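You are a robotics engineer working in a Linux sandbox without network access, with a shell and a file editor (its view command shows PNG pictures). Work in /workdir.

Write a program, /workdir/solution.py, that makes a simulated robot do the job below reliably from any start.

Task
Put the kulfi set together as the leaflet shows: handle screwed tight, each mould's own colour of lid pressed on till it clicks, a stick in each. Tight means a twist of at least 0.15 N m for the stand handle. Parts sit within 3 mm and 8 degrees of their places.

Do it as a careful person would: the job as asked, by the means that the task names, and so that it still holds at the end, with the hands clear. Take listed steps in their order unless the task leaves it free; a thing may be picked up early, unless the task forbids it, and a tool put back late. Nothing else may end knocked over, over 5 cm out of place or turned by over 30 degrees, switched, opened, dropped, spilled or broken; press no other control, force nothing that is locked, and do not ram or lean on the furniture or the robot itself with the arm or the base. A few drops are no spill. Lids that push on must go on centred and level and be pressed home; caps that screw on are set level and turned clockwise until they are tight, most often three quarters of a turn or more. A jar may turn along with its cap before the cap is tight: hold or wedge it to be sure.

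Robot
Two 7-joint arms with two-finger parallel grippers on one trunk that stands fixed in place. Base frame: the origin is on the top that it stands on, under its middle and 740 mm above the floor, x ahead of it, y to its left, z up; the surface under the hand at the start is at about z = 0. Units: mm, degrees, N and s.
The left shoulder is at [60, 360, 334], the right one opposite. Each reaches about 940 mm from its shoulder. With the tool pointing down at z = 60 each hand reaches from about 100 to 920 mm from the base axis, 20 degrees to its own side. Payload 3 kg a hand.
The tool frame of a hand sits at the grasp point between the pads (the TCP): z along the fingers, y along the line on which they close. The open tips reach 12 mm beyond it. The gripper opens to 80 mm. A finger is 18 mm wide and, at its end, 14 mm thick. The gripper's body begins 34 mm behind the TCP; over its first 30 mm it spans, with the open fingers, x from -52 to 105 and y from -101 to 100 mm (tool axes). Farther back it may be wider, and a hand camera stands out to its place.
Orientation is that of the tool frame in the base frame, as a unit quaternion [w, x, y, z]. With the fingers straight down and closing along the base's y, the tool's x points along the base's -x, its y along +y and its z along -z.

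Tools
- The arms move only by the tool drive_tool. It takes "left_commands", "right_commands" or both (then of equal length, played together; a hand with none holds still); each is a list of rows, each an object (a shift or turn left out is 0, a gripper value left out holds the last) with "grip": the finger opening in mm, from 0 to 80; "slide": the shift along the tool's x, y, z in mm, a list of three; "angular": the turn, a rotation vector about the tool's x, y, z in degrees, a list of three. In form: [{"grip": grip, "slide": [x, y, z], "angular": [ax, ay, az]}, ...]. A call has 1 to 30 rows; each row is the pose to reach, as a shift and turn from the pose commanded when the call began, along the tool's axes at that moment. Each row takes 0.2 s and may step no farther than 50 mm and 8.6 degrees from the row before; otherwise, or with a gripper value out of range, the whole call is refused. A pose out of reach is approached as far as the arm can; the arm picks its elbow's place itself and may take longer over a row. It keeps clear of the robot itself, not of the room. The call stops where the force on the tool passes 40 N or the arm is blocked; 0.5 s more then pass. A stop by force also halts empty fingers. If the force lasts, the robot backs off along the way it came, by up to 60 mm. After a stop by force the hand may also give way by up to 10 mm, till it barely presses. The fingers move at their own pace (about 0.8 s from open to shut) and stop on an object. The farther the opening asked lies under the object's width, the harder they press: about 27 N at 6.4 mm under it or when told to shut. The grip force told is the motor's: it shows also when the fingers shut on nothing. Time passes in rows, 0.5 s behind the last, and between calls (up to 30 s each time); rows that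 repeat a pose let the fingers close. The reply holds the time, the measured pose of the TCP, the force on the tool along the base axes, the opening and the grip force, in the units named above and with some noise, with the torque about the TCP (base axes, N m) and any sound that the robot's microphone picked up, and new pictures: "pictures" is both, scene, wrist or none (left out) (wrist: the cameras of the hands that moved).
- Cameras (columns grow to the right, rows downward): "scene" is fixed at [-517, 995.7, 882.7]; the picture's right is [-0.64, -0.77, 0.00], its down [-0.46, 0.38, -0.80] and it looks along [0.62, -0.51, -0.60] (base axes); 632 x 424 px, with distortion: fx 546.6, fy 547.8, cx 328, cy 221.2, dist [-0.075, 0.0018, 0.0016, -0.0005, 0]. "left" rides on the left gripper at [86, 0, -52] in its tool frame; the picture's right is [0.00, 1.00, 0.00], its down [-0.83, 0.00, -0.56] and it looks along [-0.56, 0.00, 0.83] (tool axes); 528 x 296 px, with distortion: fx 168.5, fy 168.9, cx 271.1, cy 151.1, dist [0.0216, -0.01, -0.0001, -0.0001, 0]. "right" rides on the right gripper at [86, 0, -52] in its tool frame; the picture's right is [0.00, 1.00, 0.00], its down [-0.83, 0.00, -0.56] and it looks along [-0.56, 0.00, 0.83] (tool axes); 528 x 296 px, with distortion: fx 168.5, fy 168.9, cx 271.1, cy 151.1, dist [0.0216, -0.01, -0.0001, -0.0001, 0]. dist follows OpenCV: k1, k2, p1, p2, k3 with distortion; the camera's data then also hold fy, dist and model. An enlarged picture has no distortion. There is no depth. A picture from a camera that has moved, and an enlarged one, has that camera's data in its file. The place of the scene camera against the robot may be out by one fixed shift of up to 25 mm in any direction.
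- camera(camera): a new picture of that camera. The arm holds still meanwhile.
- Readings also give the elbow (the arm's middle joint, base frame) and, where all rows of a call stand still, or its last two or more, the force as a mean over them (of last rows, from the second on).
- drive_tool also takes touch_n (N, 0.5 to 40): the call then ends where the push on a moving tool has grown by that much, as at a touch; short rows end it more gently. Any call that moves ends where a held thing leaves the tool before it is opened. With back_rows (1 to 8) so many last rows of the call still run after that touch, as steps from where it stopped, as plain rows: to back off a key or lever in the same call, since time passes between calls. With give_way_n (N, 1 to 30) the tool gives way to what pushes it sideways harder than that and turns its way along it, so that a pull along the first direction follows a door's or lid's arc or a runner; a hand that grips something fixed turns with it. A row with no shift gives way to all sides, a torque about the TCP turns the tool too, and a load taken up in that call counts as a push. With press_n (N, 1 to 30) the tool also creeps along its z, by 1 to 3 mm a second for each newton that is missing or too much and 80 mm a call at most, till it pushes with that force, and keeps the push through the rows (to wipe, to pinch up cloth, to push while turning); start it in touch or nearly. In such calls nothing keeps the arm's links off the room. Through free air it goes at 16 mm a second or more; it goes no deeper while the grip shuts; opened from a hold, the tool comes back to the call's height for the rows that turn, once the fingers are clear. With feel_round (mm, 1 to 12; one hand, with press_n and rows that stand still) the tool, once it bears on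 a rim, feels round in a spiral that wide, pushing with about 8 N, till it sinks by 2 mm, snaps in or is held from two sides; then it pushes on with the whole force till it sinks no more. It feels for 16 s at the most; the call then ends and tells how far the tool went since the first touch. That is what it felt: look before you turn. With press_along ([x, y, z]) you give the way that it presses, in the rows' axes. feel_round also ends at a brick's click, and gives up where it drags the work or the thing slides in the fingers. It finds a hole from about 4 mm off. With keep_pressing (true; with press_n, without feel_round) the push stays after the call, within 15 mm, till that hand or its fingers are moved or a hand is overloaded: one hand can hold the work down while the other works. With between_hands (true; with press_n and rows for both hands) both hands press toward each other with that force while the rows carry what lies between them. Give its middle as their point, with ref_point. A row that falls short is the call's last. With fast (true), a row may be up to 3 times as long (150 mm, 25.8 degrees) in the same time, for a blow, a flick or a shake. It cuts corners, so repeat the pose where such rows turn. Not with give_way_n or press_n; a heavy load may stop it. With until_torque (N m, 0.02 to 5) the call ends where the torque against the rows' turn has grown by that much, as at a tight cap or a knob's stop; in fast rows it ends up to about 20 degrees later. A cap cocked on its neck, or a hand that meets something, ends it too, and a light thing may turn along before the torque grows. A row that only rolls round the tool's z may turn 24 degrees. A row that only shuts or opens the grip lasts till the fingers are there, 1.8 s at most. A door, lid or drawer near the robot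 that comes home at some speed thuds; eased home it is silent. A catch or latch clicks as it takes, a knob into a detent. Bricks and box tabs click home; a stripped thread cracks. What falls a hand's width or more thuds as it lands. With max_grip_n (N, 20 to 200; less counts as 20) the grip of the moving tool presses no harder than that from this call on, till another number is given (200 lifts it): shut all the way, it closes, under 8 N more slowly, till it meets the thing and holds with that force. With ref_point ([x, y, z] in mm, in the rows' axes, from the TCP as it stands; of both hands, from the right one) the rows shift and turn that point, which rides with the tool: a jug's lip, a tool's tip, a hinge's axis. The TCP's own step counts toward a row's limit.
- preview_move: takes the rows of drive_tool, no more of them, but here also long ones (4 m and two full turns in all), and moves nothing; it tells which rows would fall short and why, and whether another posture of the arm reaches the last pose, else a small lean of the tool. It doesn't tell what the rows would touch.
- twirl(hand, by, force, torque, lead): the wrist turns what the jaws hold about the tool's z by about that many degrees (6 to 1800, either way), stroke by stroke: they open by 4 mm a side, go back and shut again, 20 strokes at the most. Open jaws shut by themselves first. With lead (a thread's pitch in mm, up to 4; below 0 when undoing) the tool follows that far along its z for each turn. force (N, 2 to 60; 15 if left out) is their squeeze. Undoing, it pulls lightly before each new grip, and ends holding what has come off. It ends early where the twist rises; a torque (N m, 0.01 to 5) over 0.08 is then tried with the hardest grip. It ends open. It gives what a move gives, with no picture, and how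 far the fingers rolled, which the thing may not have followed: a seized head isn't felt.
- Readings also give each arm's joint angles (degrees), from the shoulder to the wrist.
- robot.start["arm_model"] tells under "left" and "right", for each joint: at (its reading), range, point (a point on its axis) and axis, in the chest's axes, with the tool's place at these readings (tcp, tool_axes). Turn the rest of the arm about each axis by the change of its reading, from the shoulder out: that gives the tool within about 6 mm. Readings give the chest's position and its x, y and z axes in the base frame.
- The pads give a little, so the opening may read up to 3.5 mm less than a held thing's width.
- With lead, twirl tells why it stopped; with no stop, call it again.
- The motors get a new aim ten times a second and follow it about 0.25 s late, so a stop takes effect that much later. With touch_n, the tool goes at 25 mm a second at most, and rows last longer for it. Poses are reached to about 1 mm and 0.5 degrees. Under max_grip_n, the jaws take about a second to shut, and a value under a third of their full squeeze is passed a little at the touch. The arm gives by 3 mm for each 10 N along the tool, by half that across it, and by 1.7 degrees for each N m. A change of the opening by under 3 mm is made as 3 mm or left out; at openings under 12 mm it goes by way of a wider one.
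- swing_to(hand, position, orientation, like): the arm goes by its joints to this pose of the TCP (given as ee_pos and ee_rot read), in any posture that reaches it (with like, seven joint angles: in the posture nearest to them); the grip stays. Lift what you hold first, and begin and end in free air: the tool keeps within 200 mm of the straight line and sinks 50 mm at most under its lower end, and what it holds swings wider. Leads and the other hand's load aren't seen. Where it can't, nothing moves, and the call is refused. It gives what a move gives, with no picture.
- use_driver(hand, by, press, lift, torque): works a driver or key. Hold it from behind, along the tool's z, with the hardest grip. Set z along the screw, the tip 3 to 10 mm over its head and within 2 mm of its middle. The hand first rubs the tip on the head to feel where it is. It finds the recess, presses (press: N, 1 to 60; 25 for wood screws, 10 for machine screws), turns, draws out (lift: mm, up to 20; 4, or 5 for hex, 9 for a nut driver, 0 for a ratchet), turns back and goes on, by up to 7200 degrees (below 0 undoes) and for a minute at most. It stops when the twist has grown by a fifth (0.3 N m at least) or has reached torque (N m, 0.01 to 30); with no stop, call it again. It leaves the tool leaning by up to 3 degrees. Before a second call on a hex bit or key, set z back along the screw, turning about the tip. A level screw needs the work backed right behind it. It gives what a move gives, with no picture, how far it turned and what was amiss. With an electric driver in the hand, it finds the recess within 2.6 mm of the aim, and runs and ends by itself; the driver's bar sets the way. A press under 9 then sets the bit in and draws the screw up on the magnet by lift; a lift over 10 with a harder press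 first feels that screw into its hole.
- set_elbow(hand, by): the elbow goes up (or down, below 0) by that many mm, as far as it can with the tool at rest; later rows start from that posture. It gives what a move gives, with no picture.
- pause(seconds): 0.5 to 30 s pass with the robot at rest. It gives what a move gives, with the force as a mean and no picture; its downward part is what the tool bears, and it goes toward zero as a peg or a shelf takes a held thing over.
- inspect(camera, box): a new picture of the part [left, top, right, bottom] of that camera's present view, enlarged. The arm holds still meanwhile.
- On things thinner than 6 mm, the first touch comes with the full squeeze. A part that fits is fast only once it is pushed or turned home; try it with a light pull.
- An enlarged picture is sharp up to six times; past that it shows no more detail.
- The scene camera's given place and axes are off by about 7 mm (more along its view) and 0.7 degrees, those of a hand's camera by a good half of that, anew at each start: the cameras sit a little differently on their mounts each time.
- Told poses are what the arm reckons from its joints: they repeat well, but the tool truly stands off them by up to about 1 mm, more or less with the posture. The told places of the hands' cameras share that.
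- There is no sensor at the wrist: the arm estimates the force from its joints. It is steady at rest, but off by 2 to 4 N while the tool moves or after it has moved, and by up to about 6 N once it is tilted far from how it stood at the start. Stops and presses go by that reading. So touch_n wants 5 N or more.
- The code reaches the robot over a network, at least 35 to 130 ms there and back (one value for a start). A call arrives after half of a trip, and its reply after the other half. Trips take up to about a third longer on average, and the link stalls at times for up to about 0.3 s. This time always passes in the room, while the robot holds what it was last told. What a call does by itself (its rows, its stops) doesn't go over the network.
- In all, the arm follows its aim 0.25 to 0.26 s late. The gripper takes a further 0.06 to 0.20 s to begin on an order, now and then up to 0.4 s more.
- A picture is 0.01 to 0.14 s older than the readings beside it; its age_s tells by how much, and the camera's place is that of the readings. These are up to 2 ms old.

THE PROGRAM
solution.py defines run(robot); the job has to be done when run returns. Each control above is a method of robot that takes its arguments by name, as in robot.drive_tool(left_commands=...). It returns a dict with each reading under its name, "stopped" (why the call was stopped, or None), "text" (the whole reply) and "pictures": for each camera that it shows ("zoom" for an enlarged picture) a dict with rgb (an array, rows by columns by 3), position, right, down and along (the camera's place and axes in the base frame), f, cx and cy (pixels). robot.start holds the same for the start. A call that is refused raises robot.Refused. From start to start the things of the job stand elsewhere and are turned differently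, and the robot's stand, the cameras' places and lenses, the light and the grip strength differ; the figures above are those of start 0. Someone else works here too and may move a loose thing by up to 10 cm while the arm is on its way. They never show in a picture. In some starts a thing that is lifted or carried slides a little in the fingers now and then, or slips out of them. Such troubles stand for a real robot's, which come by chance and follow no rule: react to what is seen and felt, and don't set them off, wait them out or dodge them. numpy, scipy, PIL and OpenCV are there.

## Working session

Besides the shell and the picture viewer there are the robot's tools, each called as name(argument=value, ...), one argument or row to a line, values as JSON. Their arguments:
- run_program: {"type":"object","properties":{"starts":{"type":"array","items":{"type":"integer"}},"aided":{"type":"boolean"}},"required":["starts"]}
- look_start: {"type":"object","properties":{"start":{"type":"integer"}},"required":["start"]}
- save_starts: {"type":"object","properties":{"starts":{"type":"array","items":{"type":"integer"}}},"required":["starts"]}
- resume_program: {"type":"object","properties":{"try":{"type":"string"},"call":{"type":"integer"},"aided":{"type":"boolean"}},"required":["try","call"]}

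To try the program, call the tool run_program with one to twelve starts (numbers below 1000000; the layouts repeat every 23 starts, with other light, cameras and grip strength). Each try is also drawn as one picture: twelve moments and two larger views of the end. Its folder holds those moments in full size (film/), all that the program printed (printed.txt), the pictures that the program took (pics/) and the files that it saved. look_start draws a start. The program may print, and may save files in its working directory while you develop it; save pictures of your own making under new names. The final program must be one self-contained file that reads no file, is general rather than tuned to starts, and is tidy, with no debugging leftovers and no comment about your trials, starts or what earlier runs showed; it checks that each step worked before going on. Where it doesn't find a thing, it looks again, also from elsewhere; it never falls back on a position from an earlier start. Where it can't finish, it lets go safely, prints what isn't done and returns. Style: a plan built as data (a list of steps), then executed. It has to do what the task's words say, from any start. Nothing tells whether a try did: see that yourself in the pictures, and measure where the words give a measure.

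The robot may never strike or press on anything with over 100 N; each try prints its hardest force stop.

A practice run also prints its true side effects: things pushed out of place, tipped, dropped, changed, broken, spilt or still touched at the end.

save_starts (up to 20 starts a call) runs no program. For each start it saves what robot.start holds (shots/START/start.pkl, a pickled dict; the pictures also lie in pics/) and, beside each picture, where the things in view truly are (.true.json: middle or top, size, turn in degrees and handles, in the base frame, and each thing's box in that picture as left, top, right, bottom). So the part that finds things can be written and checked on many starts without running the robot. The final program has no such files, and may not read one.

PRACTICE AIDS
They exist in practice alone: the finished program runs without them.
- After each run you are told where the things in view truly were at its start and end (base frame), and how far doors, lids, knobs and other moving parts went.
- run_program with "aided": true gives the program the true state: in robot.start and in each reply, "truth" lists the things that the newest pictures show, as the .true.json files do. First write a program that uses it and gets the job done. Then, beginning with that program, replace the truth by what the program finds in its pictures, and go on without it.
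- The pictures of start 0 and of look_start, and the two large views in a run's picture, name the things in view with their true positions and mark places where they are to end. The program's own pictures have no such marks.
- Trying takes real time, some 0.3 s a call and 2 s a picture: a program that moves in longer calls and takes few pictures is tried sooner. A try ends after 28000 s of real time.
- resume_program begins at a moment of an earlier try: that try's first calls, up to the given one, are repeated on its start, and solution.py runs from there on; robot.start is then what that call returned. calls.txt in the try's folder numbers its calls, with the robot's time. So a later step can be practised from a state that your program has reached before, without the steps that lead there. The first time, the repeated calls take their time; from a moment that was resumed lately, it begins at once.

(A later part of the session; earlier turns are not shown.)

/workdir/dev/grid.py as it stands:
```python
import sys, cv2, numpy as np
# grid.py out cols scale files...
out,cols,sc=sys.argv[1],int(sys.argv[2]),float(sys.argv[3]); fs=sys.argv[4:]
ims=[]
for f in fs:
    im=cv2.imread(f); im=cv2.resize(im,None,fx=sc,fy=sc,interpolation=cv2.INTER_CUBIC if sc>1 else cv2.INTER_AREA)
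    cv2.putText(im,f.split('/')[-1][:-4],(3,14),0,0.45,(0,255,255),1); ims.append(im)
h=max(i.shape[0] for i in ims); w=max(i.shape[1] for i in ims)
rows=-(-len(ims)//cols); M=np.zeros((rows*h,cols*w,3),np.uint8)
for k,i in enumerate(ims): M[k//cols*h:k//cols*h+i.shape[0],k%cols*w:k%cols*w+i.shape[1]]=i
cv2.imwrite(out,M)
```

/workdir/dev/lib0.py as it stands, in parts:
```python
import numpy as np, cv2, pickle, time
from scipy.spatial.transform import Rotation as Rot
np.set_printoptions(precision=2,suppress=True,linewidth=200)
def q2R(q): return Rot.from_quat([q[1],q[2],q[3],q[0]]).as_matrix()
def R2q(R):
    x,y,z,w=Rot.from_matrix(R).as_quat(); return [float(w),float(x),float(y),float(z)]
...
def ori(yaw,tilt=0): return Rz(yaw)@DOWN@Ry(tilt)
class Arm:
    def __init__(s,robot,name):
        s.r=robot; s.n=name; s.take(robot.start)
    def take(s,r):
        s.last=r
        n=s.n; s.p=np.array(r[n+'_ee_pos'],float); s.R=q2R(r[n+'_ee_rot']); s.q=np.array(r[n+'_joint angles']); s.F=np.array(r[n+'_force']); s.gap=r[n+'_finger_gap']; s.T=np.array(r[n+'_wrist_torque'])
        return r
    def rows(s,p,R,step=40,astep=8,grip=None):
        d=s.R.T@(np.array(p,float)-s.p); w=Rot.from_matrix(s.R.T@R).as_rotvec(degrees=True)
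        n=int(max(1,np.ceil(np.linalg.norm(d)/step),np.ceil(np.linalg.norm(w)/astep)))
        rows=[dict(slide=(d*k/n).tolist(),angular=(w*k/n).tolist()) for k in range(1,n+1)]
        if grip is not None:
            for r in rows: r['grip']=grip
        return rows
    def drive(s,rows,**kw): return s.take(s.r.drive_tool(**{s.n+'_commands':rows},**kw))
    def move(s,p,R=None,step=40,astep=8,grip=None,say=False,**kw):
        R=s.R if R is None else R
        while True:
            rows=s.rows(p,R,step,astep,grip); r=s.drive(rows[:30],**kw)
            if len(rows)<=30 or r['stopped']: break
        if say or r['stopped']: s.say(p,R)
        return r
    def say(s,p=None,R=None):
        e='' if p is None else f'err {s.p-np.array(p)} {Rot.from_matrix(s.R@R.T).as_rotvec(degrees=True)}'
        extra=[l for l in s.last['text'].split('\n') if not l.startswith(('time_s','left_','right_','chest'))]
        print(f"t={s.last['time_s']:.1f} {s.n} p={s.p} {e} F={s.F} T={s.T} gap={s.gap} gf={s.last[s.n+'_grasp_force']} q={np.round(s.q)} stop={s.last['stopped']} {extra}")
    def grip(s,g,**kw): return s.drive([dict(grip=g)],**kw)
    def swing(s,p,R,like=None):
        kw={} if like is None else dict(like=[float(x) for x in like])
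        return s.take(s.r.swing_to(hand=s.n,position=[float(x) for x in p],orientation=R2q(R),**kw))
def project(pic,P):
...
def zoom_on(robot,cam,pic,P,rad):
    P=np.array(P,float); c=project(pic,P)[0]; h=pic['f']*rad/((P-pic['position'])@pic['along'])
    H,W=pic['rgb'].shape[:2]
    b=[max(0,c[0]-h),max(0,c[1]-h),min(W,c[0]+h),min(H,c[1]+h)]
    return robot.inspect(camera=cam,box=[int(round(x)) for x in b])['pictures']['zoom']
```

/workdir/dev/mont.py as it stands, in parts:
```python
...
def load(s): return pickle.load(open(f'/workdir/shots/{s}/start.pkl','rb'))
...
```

run_program(
  starts=[19],
)

```text
start 19: the program ran to its end; ended at 18 s after 22 calls; force stops 0; side effects: none; picture: runs/006_start19/film.png
truly, at the start (base frame, mm): kulfi stand base middle [229.0, 209.0, 37.0], turned -78.0 degrees; mould holder middle [456.0, 126.0, 11.0], turned -69.0 degrees; kulfi mould middle [275.0, 355.0, 43.0], turned -89.0 degrees; bamboo stick middle [110.0, -31.0, 67.0], turned -69.0 degrees; kulfi mould middle [385.0, 394.0, 43.0], turned -83.0 degrees; bamboo stick middle [123.0, -63.0, 67.0], turned -69.0 degrees; kulfi mould middle [156.0, 515.0, 43.0], turned -114.0 degrees; bamboo stick middle [135.0, -94.0, 67.0], turned -69.0 degrees; kulfi mould middle [429.0, 522.0, 43.0], turned -64.0 degrees; bamboo stick middle [148.0, -126.0, 67.0], turned -69.0 degrees; kulfi mould middle [292.0, 518.0, 43.0], turned -64.0 degrees; bamboo stick middle [160.0, -158.0, 67.0], turned -69.0 degrees; kulfi mould middle [308.0, 603.0, 43.0], turned -97.0 degrees; bamboo stick middle [172.0, -189.0, 67.0], turned -69.0 degrees; stand handle middle [201.0, 410.0, 44.0], turned -118.0 degrees; mould lid middle [194.0, 41.0, 10.0],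 turned -90.0 degrees
truly, at the end (base frame, mm): kulfi stand base middle [229.0, 209.0, 37.0], turned -78.0 degrees; mould holder middle [456.0, 126.0, 11.0], turned -69.0 degrees; kulfi mould middle [275.0, 355.0, 43.0], turned -89.0 degrees; bamboo stick middle [110.0, -31.0, 67.0], turned -69.0 degrees; kulfi mould middle [385.0, 394.0, 43.0], turned -83.0 degrees; bamboo stick middle [123.0, -63.0, 67.0], turned -69.0 degrees; kulfi mould middle [156.0, 515.0, 43.0], turned -114.0 degrees; bamboo stick middle [135.0, -94.0, 67.0], turned -69.0 degrees; bamboo stick middle [148.0, -126.0, 67.0], turned -69.0 degrees; bamboo stick middle [160.0, -158.0, 67.0], turned -69.0 degrees; bamboo stick middle [172.0, -189.0, 67.0], turned -69.0 degrees; stand handle middle [201.0, 410.0, 44.0], turned -118.0 degrees; mould lid middle [194.0, 41.0, 10.0], turned -90.0 degrees; mould lid middle [304.0, -21.0, 10.0], turned -85.0 degrees; mould lid middle [262.0, -112.0, 10.0], turned -90.0 degrees; mould lid middle [262.0, -181.0, 10.0], turned -104.0 degrees
ol turned by [-21.0, 21.0, 0.0] degrees about the base axes)', 'left hand would fall short': 'row 1 (row 1: joint 4 at its end (1 is at the shoulder); short by 207.0 mm and 8.0 degrees; no clear posture reaches the last pose from here; it does with the tool turned by [-21.0, 21.0, 0.0] degrees about the base axes)', 'pictures': {}}
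[275, 355, 80] {'stopped': None, 'text': 'left hand would fall short: row 1 (row 1: joint 4 at its end (1 is at the shoulder); short by 92.0 mm and 4.0 degrees; another posture of the arm reaches the last pose)', 'left hand would fall short': 'row 1 (row 1: joint 4 at its end (1 is at the shoulder); short by 92.0 mm and 4.0 degrees; another posture of the arm reaches the last pose)', 'pictures': {}}
[275, 355, 80] {'stopped': None, 'text': 'every row is in reach', 'every row is in reach': '', 'pictures': {}}
[275, 355, 80] {'stopped': None, 'text': "left hand would fall short: row 1 (row 1: the arm would meet the robot's body; short by 114.0 mm and 11.0 degrees; no clear posture reaches the last pose from here; it does with the tool turned by [0.0, 30.0, 0.0] degrees about the base axes)", 'left hand would fall short': "row 1 (row 1: the arm would meet the robot's body; short by 114.0 mm and 11.0 degrees; no clear posture reaches the last pose from here; it does with the tool turned by [0.0, 30.0, 0.0] degrees about the base axes)", 'pictures': {}}
[0, 0, 200] {'stopped': None, 'text': "left hand would fall short: row 1 (row 1: the arm would meet the robot's body; short by 85.0 mm and 17.0 degrees; no clear posture reaches the last pose from here)", 'left hand would fall short': "row 1 (row 1: the arm would meet the robot's body; short by 85.0 mm and 17.0 degrees; no clear posture reaches the last pose from here)", 'pictures': {}}
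[100, -300, 200] {'stopped': None, 'text': 'left hand would fall short: row 1 (row 1: the arm would meet the other arm; short by 104.0 mm and 19.0 degrees; no clear posture reaches the last pose from here)', 'left hand would fall short': 'row 1 (row 1: the arm would meet the other arm; short by 104.0 mm and 19.0 degrees; no clear posture reaches the last pose from here)', 'pictures': {}}
28.652007818222046
dict_keys(['stopped', 'text', 'taken', 'pictures']) taken
{'position': array([266.8,  25.2, 172.5]), 'right': array([ 0.29,  0.96, -0.  ]), 'down': array([ 0.79, -0.24,  0.56]), 'along': array([ 0.54, -0.17, -0.83]), 'f': 360.8, 'cx': 266.1, 'cy': 2.2, 'age_s': 0.04} (296, 528, 3)
30.384020566940308
```

View /workdir/v/a.png

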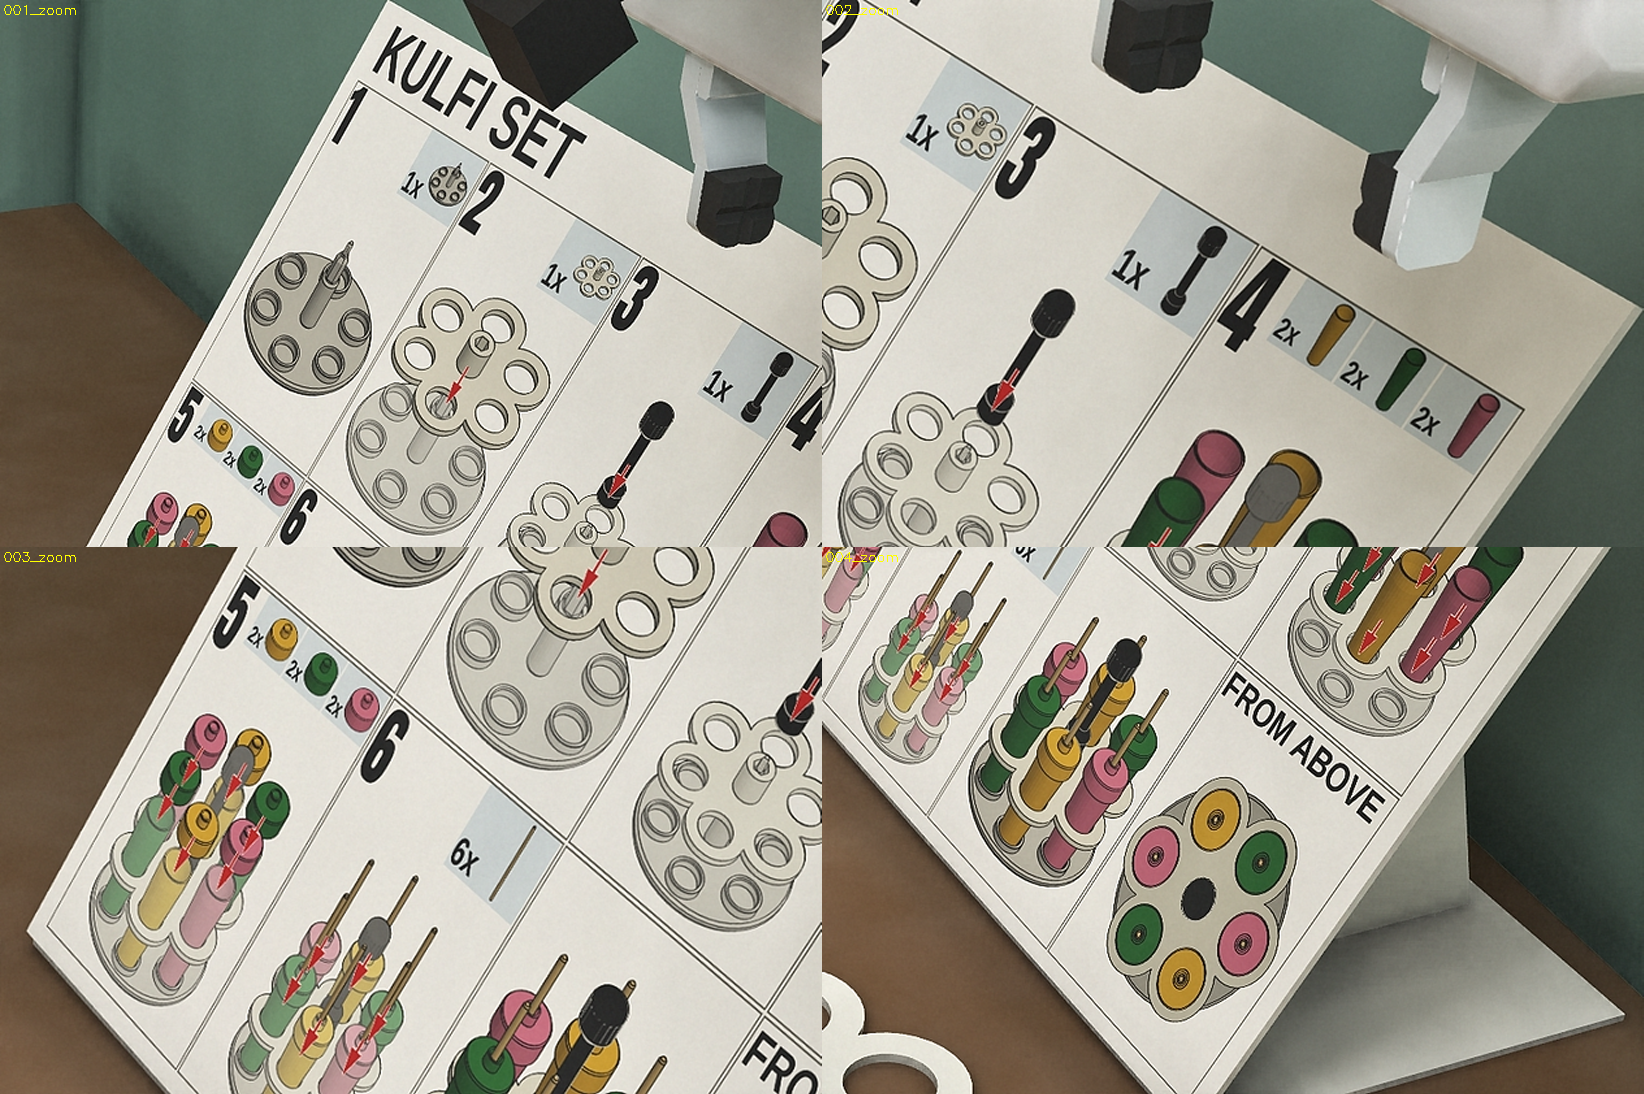

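```bash
cd /workdir; python3 dev/grid.py v/a.png 3 1 runs/006_start19/pics/0{08,11,13,16}_zoom.png runs/006_start19/pics/024_left.png runs/006_start19/pics/025_zoom.png
```

```text
(no output)
```

View /workdir/v/a.png

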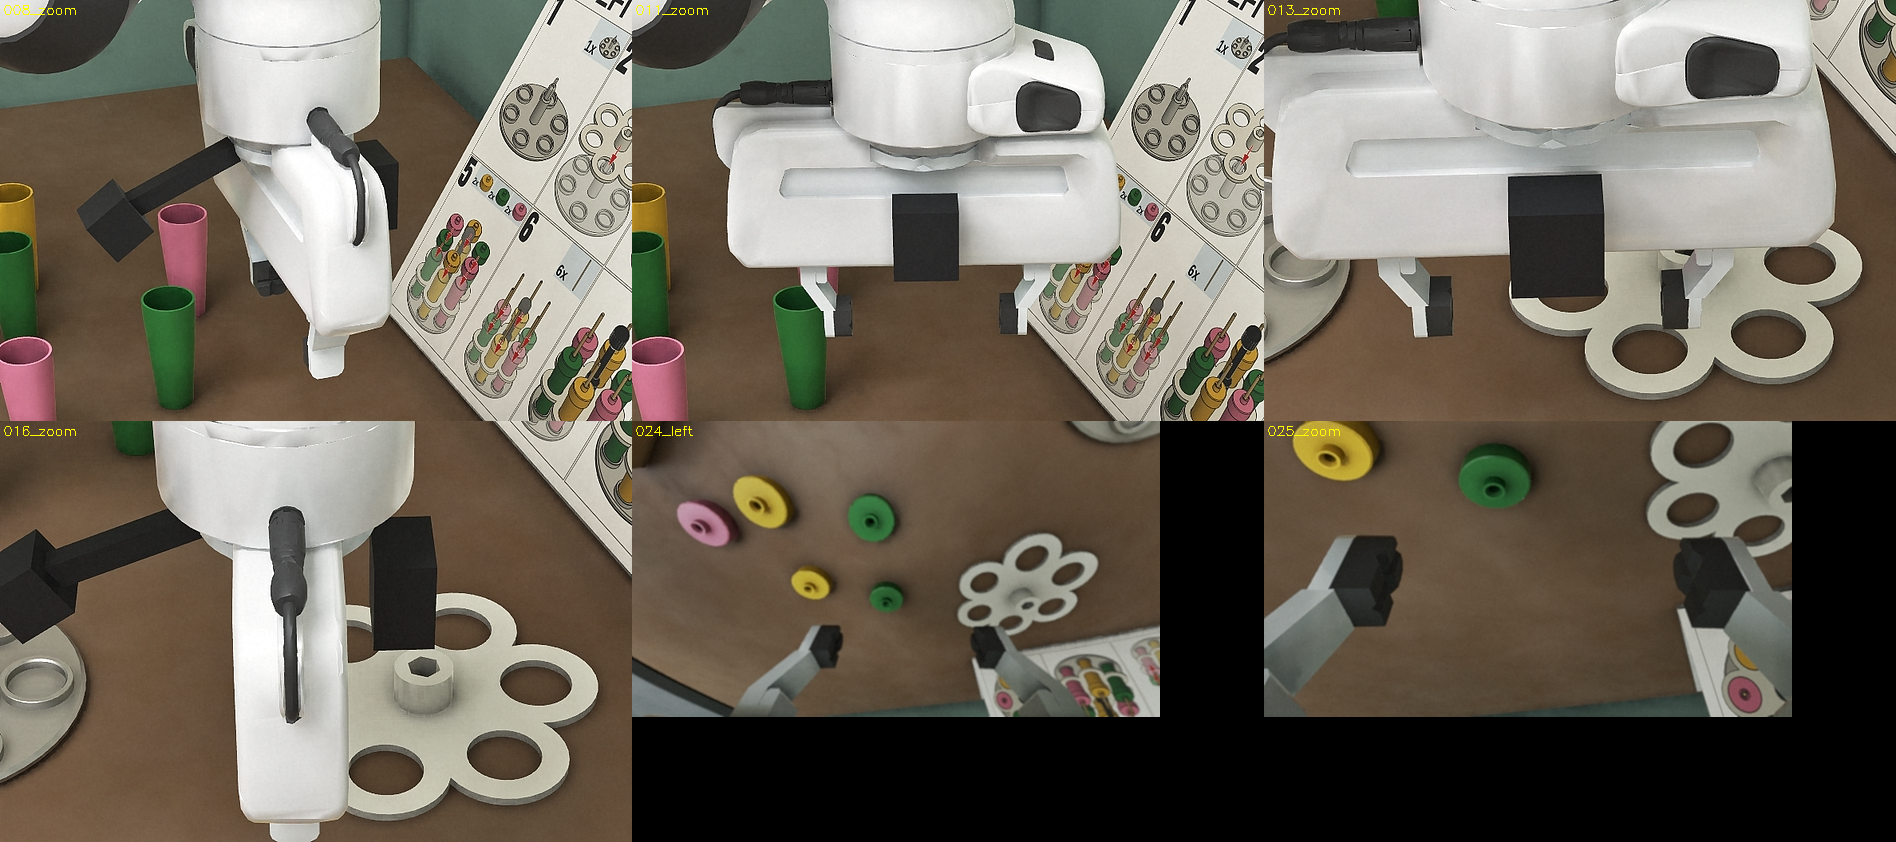

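```bash
cd /workdir; cat > dev/e2.py <<'E'
def run(robot):
    L=Arm(robot,'left'); Rr=Arm(robot,'right')
    Rr.move([500,-300,350],ori(0))
    L.move([400,150,200],ori(0),say=True)
    cum=np.zeros(3); p0=L.p.copy()
    def d(v,n=1,hold=0,tag=''):
        nonlocal cum
        v=np.array(v,float); a=L.p.copy(); t=L.R.T@v
        L.drive([dict(slide=(t*k/n).tolist()) for k in range(1,n+1)]+[dict(slide=t.tolist())]*hold); cum+=v
        print(tag,'cmd',v,'moved',L.p-a,'cumerr',L.p-p0-cum,'rot',Rot.from_matrix(L.R@ori(0).T).as_rotvec(degrees=True),'F',L.F, L.last['time_s'])
    for i in range(3): d([0,0,0])
    for i in range(2): a=L.p.copy(); L.take(robot.pause(seconds=1)); print('pause',L.p-a)
    for i in range(5): d([.3,0,0])
    for i in range(5): d([-.3,0,0])
    for i in range(3): d([0,1,0],hold=3,tag='hold')
    for i in range(5): d([0,0,-5])
    for i in range(3): d([0,0,10],hold=3,tag='hold')
    for i in range(3): d([0,0,-10],n=5,tag='slow')
    for i in range(2): d([30,0,0]); d([-30,0,0])
    for i in range(2): a=L.p.copy(); L.take(robot.pause(seconds=1)); print('pause',L.p-a)
    for g in (60,40,38,20,10,5,0,10,80): L.grip(g); print(g,L.gap,L.last['time_s'],L.p-p0-cum)
    for i in range(3):
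        L.swing([420,150,180],ori(0)); L.say([420,150,180],ori(0))
        L.swing([400,100,180],ori(0)); L.say([400,100,180],ori(0))
E
cat dev/lib0.py dev/e2.py > solution.py
python3 - <<'E'
import json,collections
S=collections.defaultdict(set)
for s in range(23):
    for c in ('scene','left','right'):
        for t in json.load(open(f'/workdir/shots/{s}/pics/000_{c}.true.json'))['things']: S[t['name']].add((tuple(t['size']),tuple(t['foot_top_z']),t['tilt']))
print(S)
E
```

```text
defaultdict(<class 'set'>, {'kulfi stand base': {((158.0, 158.0, 74.0), (0.0, 74.0), 0)}, 'mould holder': {((172.0, 157.0, 22.0), (0.0, 22.0), 0)}, 'kulfi mould': {((38.0, 38.0, 85.0), (0.0, 85.0), 0)}, 'bamboo stick': {((6.0, 6.0, 125.0), (4.0, 129.0), 0)}, 'stand handle': {((30.0, 30.0, 88.0), (0.0, 88.0), 0)}, 'mould lid': {((45.0, 45.0, 19.0), (0.0, 19.0), 0)}})
```

run_program(
  starts=[19],
  aided=true,
)

```text
start 19: the program ran to its end; ended at 59 s after 52 calls; force stops 0; side effects: none; picture: runs/007_start19/film.png
truly, at the start (base frame, mm): kulfi stand base middle [229.0, 209.0, 37.0], turned -78.0 degrees; mould holder middle [456.0, 126.0, 11.0], turned -69.0 degrees; kulfi mould middle [275.0, 355.0, 43.0], turned -89.0 degrees; bamboo stick middle [110.0, -31.0, 67.0], turned -69.0 degrees; kulfi mould middle [385.0, 394.0, 43.0], turned -83.0 degrees; bamboo stick middle [123.0, -63.0, 67.0], turned -69.0 degrees; kulfi mould middle [156.0, 515.0, 43.0], turned -114.0 degrees; bamboo stick middle [135.0, -94.0, 67.0], turned -69.0 degrees; kulfi mould middle [429.0, 522.0, 43.0], turned -64.0 degrees; bamboo stick middle [148.0, -126.0, 67.0], turned -69.0 degrees; kulfi mould middle [292.0, 518.0, 43.0], turned -64.0 degrees; bamboo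 stick middle [160.0, -158.0, 67.0], turned -69.0 degrees; kulfi mould middle [308.0, 603.0, 43.0], turned -97.0 degrees; bamboo stick middle [172.0, -189.0, 67.0], turned -69.0 degrees; stand handle middle [201.0, 410.0, 44.0], turned -118.0 degrees; mould lid middle [194.0, 41.0, 10.0], turned -90.0 degrees
truly, at the end (base frame, mm): kulfi stand base middle [229.0, 209.0, 37.0], turned -78.0 degrees; mould holder middle [456.0, 126.0, 11.0], turned -69.0 degrees; kulfi mould middle [275.0, 355.0, 43.0], turned -89.0 degrees; bamboo stick middle [110.0, -31.0, 67.0], turned -69.0 degrees; kulfi mould middle [385.0, 394.0, 43.0], turned -83.0 degrees; bamboo stick middle [123.0, -63.0, 67.0], turned -69.0 degrees; kulfi mould middle [156.0, 515.0, 43.0], turned -114.0 degrees; bamboo stick middle [135.0, -94.0, 67.0], turned -69.0 degrees; kulfi mould middle [429.0, 522.0, 43.0], turned -64.0 degrees; bamboo stick middle [148.0, -126.0, 67.0], turned -69.0 degrees; kulfi mould middle [292.0, 518.0, 43.0], turned -64.0 degrees; bamboo stick middle [160.0, -158.0, 67.0], turned -69.0 degrees; kulfi mould middle [308.0, 603.0, 43.0], turned -97.0 degrees; bamboo stick middle [172.0, -189.0, 67.0], turned -69.0 degrees; stand handle middle [201.0, 410.0, 44.0], turned -118.0 degrees; mould lid middle [194.0, 41.0, 10.0], turned -90.0 degrees
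[-0.1  0.7  0.6] rot [0.   0.11 0.  ] F [ 0.4  0.2 -0.1] 28.5
hold cmd [ 0.  0. 10.] moved [-0.2  0.3  9.8] cumerr [-0.3  1.   0.4] rot [0.   0.11 0.  ] F [-0.8 -0.8 -0.4] 29.9
hold cmd [ 0.  0. 10.] moved [-0.1 -0.1 10.5] cumerr [-0.4  0.9  0.9] rot [0.   0.11 0.  ] F [-0.8 -0.6  0.7] 31.3
slow cmd [  0.   0. -10.] moved [  0.8  -0.2 -10.6] cumerr [0.4 0.7 0.3] rot [0.11 0.11 0.  ] F [-0.2 -0.9  1.3] 32.9
slow cmd [  0.   0. -10.] moved [-1.1 -0.1 -9.4] cumerr [-0.7  0.6  0.9] rot [0.11 0.11 0.  ] F [-0.7  0.8  0.3] 34.5
slow cmd [  0.   0. -10.] moved [  0.6  -0.1 -10.4] cumerr [-0.1  0.5  0.5] rot [0.11 0.11 0.  ] F [ 0.6 -0.1  1.6] 36.1
 cmd [30.  0.  0.] moved [30.4  0.1  0. ] cumerr [0.3 0.6 0.5] rot [0.11 0.23 0.  ] F [-0.5 -0.4  0. ] 37.0
 cmd [-30.   0.   0.] moved [-30.6   0.   -0.1] cumerr [-0.3  0.6  0.4] rot [ 0.   -0.11  0.11] F [-0.7  1.5  0.6] 37.8
 cmd [30.  0.  0.] moved [30.7 -0.4 -0.3] cumerr [0.4 0.2 0.1] rot [ 0.11  0.23 -0.11] F [0.7 0.7 0.4] 38.6
 cmd [-30.   0.   0.] moved [-30.9  -0.2   0.2] cumerr [-0.5  0.   0.3] rot [ 0.   -0.11  0.11] F [-0.5  0.   1.2] 39.4
pause [ 0.3 -0.1  0.1]
pause [0. 0. 0.]
60 60.0 43.6 [-0.2 -0.1  0.3]
40 40.0 44.6 [-0.2  0.   0.2]
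38 37.0 46.0 [-0.2  0.   0.2]
20 20.0 47.2 [-0.2  0.   0.1]
10 10.0 48.2 [-0.2  0.   0.1]
5 4.8 49.4 [-0.2  0.   0. ]
0 0.0 50.4 [-0.2  0.   0. ]
10 10.0 51.6 [-0.2  0.1 -0.1]
80 80.0 53.0 [-0.2  0.1  0.7]
t=53.9 left p=[419.8 149.6 179.8] err [-0.2 -0.4 -0.2] [0.11 0.23 0.  ] F=[-1.1  0.8  0.6] T=[-0.06 -0.04 -0.08] gap=80.0 gf=0.2 q=[ 39.  -7.  -8. 152.  -2.  35.  32.] stop=None []
t=54.9 left p=[400.1  99.8 180. ] err [ 0.1 -0.2  0. ] [0.23 0.11 0.11] F=[-0.5  0.1  0.2] T=[-0.1  -0.05  0.02] gap=80.0 gf=0.1 q=[ 42.  -5.  -4. 150.  -1.  35.  38.] stop=None []
t=55.9 left p=[419.9 150.4 179.7] err [-0.1  0.4 -0.3] [-0.11  0.11  0.  ] F=[0.3 0.1 0.1] T=[ 0.   -0.04 -0.07] gap=80.0 gf=0.0 q=[ 38.  -7.  -8. 152.  -1.  34.  31.] stop=None []
t=56.8 left p=[399.9  99.5 179.8] err [-0.1 -0.5 -0.2] [0.23 0.11 0.11] F=[-0.5 -0.3  0.3] T=[-0.08 -0.15 -0.11] gap=80.0 gf=0.0 q=[ 41.  -5.  -3. 150.  -1.  35.  38.] stop=None []
t=57.8 left p=[420.2 149.9 179.8] err [ 0.2 -0.1 -0.2] [-0.11  0.11  0.  ] F=[-1.2 -1.1  2.3] T=[ 0.05 -0.06 -0.01] gap=80.0 gf=0.0 q=[ 37.  -7.  -7. 152.  -1.  34.  31.] stop=None []
t=58.8 left p=[399.3  99.7 179.9] err [-0.7 -0.3 -0.1] [0.23 0.11 0.11] F=[-0.3  0.9 -0.4] T=[-0.25  0.08 -0.15] gap=80.0 gf=0.0 q=[ 40.  -5.  -3. 150.  -1.  35.  38.] stop=None []
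```

```bash
cd /workdir; cat $(ls -d runs/* | tail -1)/printed.txt | cut -c1-220
```

```text
t=5.0 left p=[400.2 149.7 199.5] err [ 0.2 -0.3 -0.5] [0.34 0.23 0.  ] F=[-0.3  0.7  0.2] T=[-0.06  0.02 -0.09] gap=80.0 gf=0.0 q=[ 40. -12.  -9. 155.  -3.  38.  34.] stop=None ["left joints allow a turn about the tool's
 cmd [0. 0. 0.] moved [-0.3  0.1  0.4] cumerr [-0.3  0.1  0.4] rot [0.   0.11 0.  ] F [0.1 0.7 0.2] 5.8
 cmd [0. 0. 0.] moved [0. 0. 0.] cumerr [-0.3  0.1  0.4] rot [0.   0.11 0.  ] F [0.2 0.4 0.4] 6.6
 cmd [0. 0. 0.] moved [0. 0. 0.] cumerr [-0.3  0.1  0.4] rot [0.   0.11 0.  ] F [0.  0.5 0.4] 7.4
pause [0. 0. 0.]
pause [0. 0. 0.]
 cmd [0.3 0.  0. ] moved [0. 0. 0.] cumerr [-0.6  0.1  0.4] rot [0.   0.11 0.  ] F [0.1 0.5 0.3] 11.5
 cmd [0.3 0.  0. ] moved [ 0.7 -0.2 -0.1] cumerr [-0.2 -0.1  0.3] rot [0.11 0.11 0.  ] F [ 0.   0.4 -0.1] 12.3
 cmd [0.3 0.  0. ] moved [ 0.1 -0.1  0.1] cumerr [-0.4 -0.2  0.4] rot [0.   0.11 0.  ] F [-0.1  0.4 -0.1] 13.1
 cmd [0.3 0.  0. ] moved [0. 0. 0.] cumerr [-0.7 -0.2  0.4] rot [0.   0.11 0.  ] F [-0.1  0.4 -0.1] 13.9
 cmd [0.3 0.  0. ] moved [0.8 0.4 0. ] cumerr [-0.2  0.2  0.4] rot [0.11 0.11 0.  ] F [-0.4  0.3 -0.2] 14.7
 cmd [-0.3  0.   0. ] moved [-0.2 -0.2  0.2] cumerr [-0.1  0.   0.6] rot [0.   0.11 0.  ] F [-0.5  0.4  0. ] 15.5
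 cmd [-0.3  0.   0. ] moved [-0.7  0.3 -0.2] cumerr [-0.5  0.3  0.4] rot [0.   0.11 0.  ] F [-0.3  0.6 -0.5] 16.3
 cmd [-0.3  0.   0. ] moved [-0.1  0.  -0.1] cumerr [-0.3  0.3  0.3] rot [0.   0.11 0.  ] F [-0.2  0.6 -0.4] 17.1
 cmd [-0.3  0.   0. ] moved [0. 0. 0.] cumerr [0.  0.3 0.3] rot [0.   0.11 0.  ] F [-0.3  0.8 -0.3] 18.0
 cmd [-0.3  0.   0. ] moved [0. 0. 0.] cumerr [0.3 0.3 0.3] rot [0.   0.11 0.  ] F [-0.3  0.8 -0.4] 18.8
hold cmd [0. 1. 0.] moved [-0.7  1.6  0.1] cumerr [-0.4  0.9  0.4] rot [0.   0.11 0.  ] F [-1.2  0.6  0.6] 20.2
hold cmd [0. 1. 0.] moved [ 0.1  0.4 -0.1] cumerr [-0.3  0.3  0.3] rot [0.11 0.11 0.  ] F [-1.5  1.   0.4] 21.6
hold cmd [0. 1. 0.] moved [0.2 0.3 0. ] cumerr [-0.1 -0.4  0.3] rot [0.   0.11 0.  ] F [-0.7  0.4  0.6] 23.0
 cmd [ 0.  0. -5.] moved [-0.7  0.7 -4.9] cumerr [-0.8  0.3  0.4] rot [0.11 0.11 0.  ] F [-0.6 -0.6  0.7] 23.8
 cmd [ 0.  0. -5.] moved [ 0.6 -0.4 -4.1] cumerr [-0.2 -0.1  1.3] rot [0.   0.11 0.  ] F [-0.5  0.6  0.8] 24.6
 cmd [ 0.  0. -5.] moved [ 0.   0.1 -5.8] cumerr [-0.2  0.   0.5] rot [0.11 0.11 0.  ] F [-0.4  0.4  0.4] 25.4
 cmd [ 0.  0. -5.] moved [ 0.3 -0.1 -4.8] cumerr [ 0.1 -0.1  0.7] rot [0.   0.11 0.  ] F [-0.7  0.   0.4] 26.3
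 cmd [ 0.  0. -5.] moved [-1.1  0.1 -5.6] cumerr [-1.   0.   0.1] rot [0.11 0.11 0.  ] F [-0.4 -0.9  0.2] 27.1
hold cmd [ 0.  0. 10.] moved [ 0.9  0.7 10.5] cumerr [-0.1  0.7  0.6] rot [0.   0.11 0.  ] F [ 0.4  0.2 -0.1] 28.5
hold cmd [ 0.  0. 10.] moved [-0.2  0.3  9.8] cumerr [-0.3  1.   0.4] rot [0.   0.11 0.  ] F [-0.8 -0.8 -0.4] 29.9
hold cmd [ 0.  0. 10.] moved [-0.1 -0.1 10.5] cumerr [-0.4  0.9  0.9] rot [0.   0.11 0.  ] F [-0.8 -0.6  0.7] 31.3
slow cmd [  0.   0. -10.] moved [  0.8  -0.2 -10.6] cumerr [0.4 0.7 0.3] rot [0.11 0.11 0.  ] F [-0.2 -0.9  1.3] 32.9
slow cmd [  0.   0. -10.] moved [-1.1 -0.1 -9.4] cumerr [-0.7  0.6  0.9] rot [0.11 0.11 0.  ] F [-0.7  0.8  0.3] 34.5
slow cmd [  0.   0. -10.] moved [  0.6  -0.1 -10.4] cumerr [-0.1  0.5  0.5] rot [0.11 0.11 0.  ] F [ 0.6 -0.1  1.6] 36.1
 cmd [30.  0.  0.] moved [30.4  0.1  0. ] cumerr [0.3 0.6 0.5] rot [0.11 0.23 0.  ] F [-0.5 -0.4  0. ] 37.0
 cmd [-30.   0.   0.] moved [-30.6   0.   -0.1] cumerr [-0.3  0.6  0.4] rot [ 0.   -0.11  0.11] F [-0.7  1.5  0.6] 37.8
 cmd [30.  0.  0.] moved [30.7 -0.4 -0.3] cumerr [0.4 0.2 0.1] rot [ 0.11  0.23 -0.11] F [0.7 0.7 0.4] 38.6
 cmd [-30.   0.   0.] moved [-30.9  -0.2   0.2] cumerr [-0.5  0.   0.3] rot [ 0.   -0.11  0.11] F [-0.5  0.   1.2] 39.4
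pause [ 0.3 -0.1  0.1]
pause [0. 0. 0.]
60 60.0 43.6 [-0.2 -0.1  0.3]
40 40.0 44.6 [-0.2  0.   0.2]
38 37.0 46.0 [-0.2  0.   0.2]
20 20.0 47.2 [-0.2  0.   0.1]
10 10.0 48.2 [-0.2  0.   0.1]
5 4.8 49.4 [-0.2  0.   0. ]
0 0.0 50.4 [-0.2  0.   0. ]
10 10.0 51.6 [-0.2  0.1 -0.1]
80 80.0 53.0 [-0.2  0.1  0.7]
t=53.9 left p=[419.8 149.6 179.8] err [-0.2 -0.4 -0.2] [0.11 0.23 0.  ] F=[-1.1  0.8  0.6] T=[-0.06 -0.04 -0.08] gap=80.0 gf=0.2 q=[ 39.  -7.  -8. 152.  -2.  35.  32.] stop=None []
t=54.9 left p=[400.1  99.8 180. ] err [ 0.1 -0.2  0. ] [0.23 0.11 0.11] F=[-0.5  0.1  0.2] T=[-0.1  -0.05  0.02] gap=80.0 gf=0.1 q=[ 42.  -5.  -4. 150.  -1.  35.  38.] stop=None []
t=55.9 left p=[419.9 150.4 179.7] err [-0.1  0.4 -0.3] [-0.11  0.11  0.  ] F=[0.3 0.1 0.1] T=[ 0.   -0.04 -0.07] gap=80.0 gf=0.0 q=[ 38.  -7.  -8. 152.  -1.  34.  31.] stop=None []
t=56.8 left p=[399.9  99.5 179.8] err [-0.1 -0.5 -0.2] [0.23 0.11 0.11] F=[-0.5 -0.3  0.3] T=[-0.08 -0.15 -0.11] gap=80.0 gf=0.0 q=[ 41.  -5.  -3. 150.  -1.  35.  38.] stop=None []
t=57.8 left p=[420.2 149.9 179.8] err [ 0.2 -0.1 -0.2] [-0.11  0.11  0.  ] F=[-1.2 -1.1  2.3] T=[ 0.05 -0.06 -0.01] gap=80.0 gf=0.0 q=[ 37.  -7.  -7. 152.  -1.  34.  31.] stop=None []
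t=58.8 left p=[399.3  99.7 179.9] err [-0.7 -0.3 -0.1] [0.23 0.11 0.11] F=[-0.3  0.9 -0.4] T=[-0.25  0.08 -0.15] gap=80.0 gf=0.0 q=[ 40.  -5.  -3. 150.  -1.  35.  38.] stop=None []
```

```bash
cd /workdir; python3 - <<'E'
s=open('dev/lib0.py').read()
s=s.replace("s.r=robot; s.n=name; s.take(robot.start)","s.r=robot; s.n=name; s.take(robot.start); s.cp=s.p.copy(); s.cR=s.R.copy()")
s=s.replace("d=s.R.T@(np.array(p,float)-s.p); w=Rot.from_matrix(s.R.T@R)","d=s.cR.T@(np.array(p,float)-s.cp); w=Rot.from_matrix(s.cR.T@R)")
s=s.replace("""    def drive(s,rows,**kw): return s.take(s.r.drive_tool(**{s.n+'_commands':rows},**kw))""","""    def drive(s,rows,**kw):
        r=s.take(s.r.drive_tool(**{s.n+'_commands':rows},**kw))
        s.cp=s.cp+s.cR@np.array(rows[-1].get('slide',[0,0,0.])); s.cR=s.cR@Rot.from_rotvec(rows[-1].get('angular',[0,0,0.]),degrees=True).as_matrix()
        if r['stopped'] or 'press_n' in kw or np.linalg.norm(s.cp-s.p)>4: s.sync()
        return r
    def sync(s): s.cp=s.p.copy(); s.cR=s.R.copy()""")
s=s.replace("R=s.R if R is None else R","R=s.cR if R is None else R")
s=s.replace("        return s.take(s.r.swing_to(hand=s.n,position=[float(x) for x in p],orientation=R2q(R),**kw))","        r=s.take(s.r.swing_to(hand=s.n,position=[float(x) for x in p],orientation=R2q(R),**kw)); s.cp=np.array(p,float); s.cR=R\n        if r['stopped']: s.sync(); s.say()\n        return r")
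s=s.replace("import numpy as np, cv2, pickle, time","import numpy as np, cv2, pickle, time\n_log=open('log.txt','w')\ndef print(*a): _log.write(' '.join(str(x) for x in a)+'\\n'); _log.flush()")
s+='''
def nominal(arm,pic):
    A=np.array([[0,-.8274,-.5616],[1,0,0],[0,-.5616,.8274]]); C=arm.R@A
    return dict(pic,position=arm.p+arm.R@np.array([86,0,-52.]),right=C[:,0],down=C[:,1],along=C[:,2])
def snap(arm,P,rad): return zoom_on(arm.r,arm.n,nominal(arm,arm.r.start['pictures'][arm.n]),P,rad)
'''
open('dev/lib0.py','w').write(s)
E
cat > dev/e3.py <<'E'
def run(robot):
    L=Arm(robot,'left'); Rr=Arm(robot,'right')
    Rr.move([500,-400,350],ori(0))
    D={}
    def views(name,P,rad,h,poses,safe=180):
        P=np.array(P,float)
        for k,(yaw,tilt) in enumerate(poses):
            R=ori(yaw,tilt); p=P-R@np.array([0,0,h])
            if k==0:
                L.move([L.cp[0],L.cp[1],safe]); L.move([p[0],p[1],safe],R)
            L.move(p,R); L.say(p,R)
            D.setdefault(name,[]).append((snap(L,P,rad),L.p,L.R,L.q))
    views('holder',[456,126,4],95,110,[(0,0),(-60,0),(-120,0),(-180,0),(-120,20),(-60,20),(0,25)])
    views('hub',[456,126,18],25,40,[(0,0),(-80,0),(-160,0),(-80,25),(0,25)],safe=120)
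    views('lid',[304,-21,13],32,40,[(0,0),(-80,0),(-160,0),(-80,25),(0,25),(-30,-15)],safe=150)
    views('base',[229,209,4],95,125,[(-45,15),(-100,15),(-45,30),(10,20),(-45,10)])
    views('post',[229,209,55],32,55,[(-45,15),(-100,15),(-45,30),(10,20),(-45,8)])
    views('mould',[385,394,60],45,70,[(0,0),(-60,0),(60,0),(0,25)])
    views('handle',[201,410,60],45,90,[(0,45),(20,50),(-20,50)],safe=200)
    views('stick',[148,-126,85],70,90,[(-20,0),(-60,0),(-90,0)],safe=220)
    pickle.dump(D,open('views.pkl','wb'))
E
cat dev/lib0.py dev/e3.py > solution.py; echo 'ls -d /workdir/runs/* | tail -1' > dev/last; chmod +x dev/last
```

```text
(no output)
```

run_program(
  starts=[19],
  aided=true,
)

```text
start 19: the program ran to its end; ended at 115 s after 93 calls; force stops 0; side effects: none; picture: runs/008_start19/film.png
truly, at the start (base frame, mm): kulfi stand base middle [229.0, 209.0, 37.0], turned -78.0 degrees; mould holder middle [456.0, 126.0, 11.0], turned -69.0 degrees; kulfi mould middle [275.0, 355.0, 43.0], turned -89.0 degrees; bamboo stick middle [110.0, -31.0, 67.0], turned -69.0 degrees; kulfi mould middle [385.0, 394.0, 43.0], turned -83.0 degrees; bamboo stick middle [123.0, -63.0, 67.0], turned -69.0 degrees; kulfi mould middle [156.0, 515.0, 43.0], turned -114.0 degrees; bamboo stick middle [135.0, -94.0, 67.0], turned -69.0 degrees; kulfi mould middle [429.0, 522.0, 43.0], turned -64.0 degrees; bamboo stick middle [148.0, -126.0, 67.0], turned -69.0 degrees; kulfi mould middle [292.0, 518.0, 43.0], turned -64.0 degrees; bamboo stick middle [160.0, -158.0, 67.0], turned -69.0 degrees; kulfi mould middle [308.0, 603.0, 43.0], turned -97.0 degrees; bamboo stick middle [172.0, -189.0, 67.0], turned -69.0 degrees; stand handle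 middle [201.0, 410.0, 44.0], turned -118.0 degrees; mould lid middle [194.0, 41.0, 10.0], turned -90.0 degrees
truly, at the end (base frame, mm): kulfi stand base middle [229.0, 209.0, 37.0], turned -78.0 degrees; mould holder middle [477.0, 188.0, 11.0], turned -68.0 degrees; kulfi mould middle [275.0, 355.0, 43.0], turned -89.0 degrees; bamboo stick middle [110.0, -31.0, 67.0], turned -69.0 degrees; kulfi mould middle [385.0, 394.0, 43.0], turned -83.0 degrees; bamboo stick middle [123.0, -63.0, 67.0], turned -69.0 degrees; kulfi mould middle [156.0, 515.0, 43.0], turned -114.0 degrees; bamboo stick middle [135.0, -94.0, 67.0], turned -69.0 degrees; kulfi mould middle [429.0, 522.0, 43.0], turned -64.0 degrees; bamboo stick middle [148.0, -126.0, 67.0], turned -69.0 degrees; kulfi mould middle [292.0, 518.0, 43.0], turned -64.0 degrees; bamboo stick middle [160.0, -158.0, 67.0], turned -69.0 degrees; kulfi mould middle [308.0, 603.0, 43.0], turned -97.0 degrees; bamboo stick middle [172.0, -189.0, 67.0], turned -69.0 degrees; stand handle middle [201.0, 410.0, 44.0], turned -118.0 degrees; mould lid middle [194.0, 41.0, 10.0], turned -90.0 degrees
```

```bash
cd /workdir; d=$(dev/last); ls $d; cut -c1-90 $d/log.txt | tail -22; python3 dev/grid.py v/a.png 4 0.9 $(ls $d/pics/*zoom.png | awk 'NR==1||NR==7||NR==8||NR==11||NR==13||NR==16||NR==18||NR==19||NR==21||NR==24||NR==28||NR==29||NR==32||NR==33||NR==36||NR==38')
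```

```text
calls.txt
film
film.png
log.txt
pics
printed.txt
solution.py
views.pkl
t=56.2 left p=[320.8 -20.3  50.1] err [-0.1   0.7   0.85] [ 0.05 -0.18  0.22] F=[-1.4 -0.1
t=58.5 left p=[294.7 -15.4  52.2] err [-0.33  0.42  0.56] [ 0.01  0.13 -0.04] F=[-0.3  0.6
t=63.0 left p=[251.6 186.3 125.5] err [-0.28  0.18  0.76] [-0.04 -0.2   0.29] F=[ 0.  -0.7
t=65.1 left p=[222.9 177.2 124.7] err [-0.48  0.06 -0.04] [ 0.16 -0.14 -0.24] F=[0.1 0.1 0
t=67.4 left p=[272.9 165.2 112. ] err [-0.29  0.39 -0.25] [-0.04 -0.14  0.08] F=[-0.3 -1.7
t=69.6 left p=[271.4 216.7 121.1] err [ 0.3   0.28 -0.36] [-0.04 -0.11  0.26] F=[-0.5 -1.6
t=71.7 left p=[244.3 193.7 127.2] err [-0.05  0.05  0.1 ] [-0.18  0.01 -0.19] F=[0.  0.2 0
t=74.7 left p=[238.4 198.8 108.2] err [-0.67 -0.13  0.07] [-0.09  0.09 -0.05] F=[ 0.1 -0.9
t=76.8 left p=[226.3 195.3 108.5] err [-0.23  0.32  0.37] [ 0.09  0.09 -0.05] F=[-0.1  0.8
t=79.2 left p=[248.6 189.8 103. ] err [0.15 0.25 0.37] [ 0.06 -0.18  0.05] F=[ 0.2 -1.9  0
t=81.4 left p=[247.5 212.5 106.8] err [-0.03  0.23  0.12] [ 0.1   0.12 -0.12] F=[ 0.2 -1.2
t=83.7 left p=[234.1 203.8 109.4] err [-0.31  0.21 -0.06] [ 0.27 -0.05  0.08] F=[0.1 0.1 0
t=88.2 left p=[384.8 393.6 130.1] err [-0.2 -0.4  0.1] [ 0.11  0.11 -0.11] F=[-0.3 -0.3  0
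t=90.5 left p=[384.8 393.8 130.1] err [-0.2 -0.2  0.1] [ 0.16  0.04 -0.26] F=[ 0.3 -0.9 -0
t=94.2 left p=[384.3 393.8 130.1] err [-0.7 -0.2  0.1] [0.55 0.19 0.  ] F=[0.  0.8 0. ] T=
t=96.8 left p=[414.6 393.9 123.6] err [ 0.02 -0.1   0.16] [ 0.29  0.07 -0.3 ] F=[-0.6 -0.9
t=100.3 left p=[264.1 409.8 123.7] err [-0.54 -0.2   0.06] [ 0.27  0.28 -0.24] F=[-1.5 -1.
t=101.6 left p=[265.7 433.3 118.8] err [-0.09 -0.28  0.95] [ 0.05 -0.14 -0.06] F=[-2.3 -1.
t=103.6 left p=[265.  387.  118.4] err [-0.79  0.58  0.55] [ 0.14 -0.02 -0.15] F=[ 0.2 -1.
t=111.4 left p=[ 145.9 -125.4  172.9] err [-2.1  0.6 -2.1] [ 0.25  0.07 -0.04] F=[ 0.1 -0.
t=113.1 left p=[ 146.3 -125.7  172.8] err [-1.7  0.3 -2.2] [ 0.06  0.1  -0.16] F=[ 0.2  0.
t=114.7 left p=[ 145.8 -125.8  172.7] err [-2.2  0.2 -2.3] [ 0.08 -0.08 -0.32] F=[-0.8  0.
```

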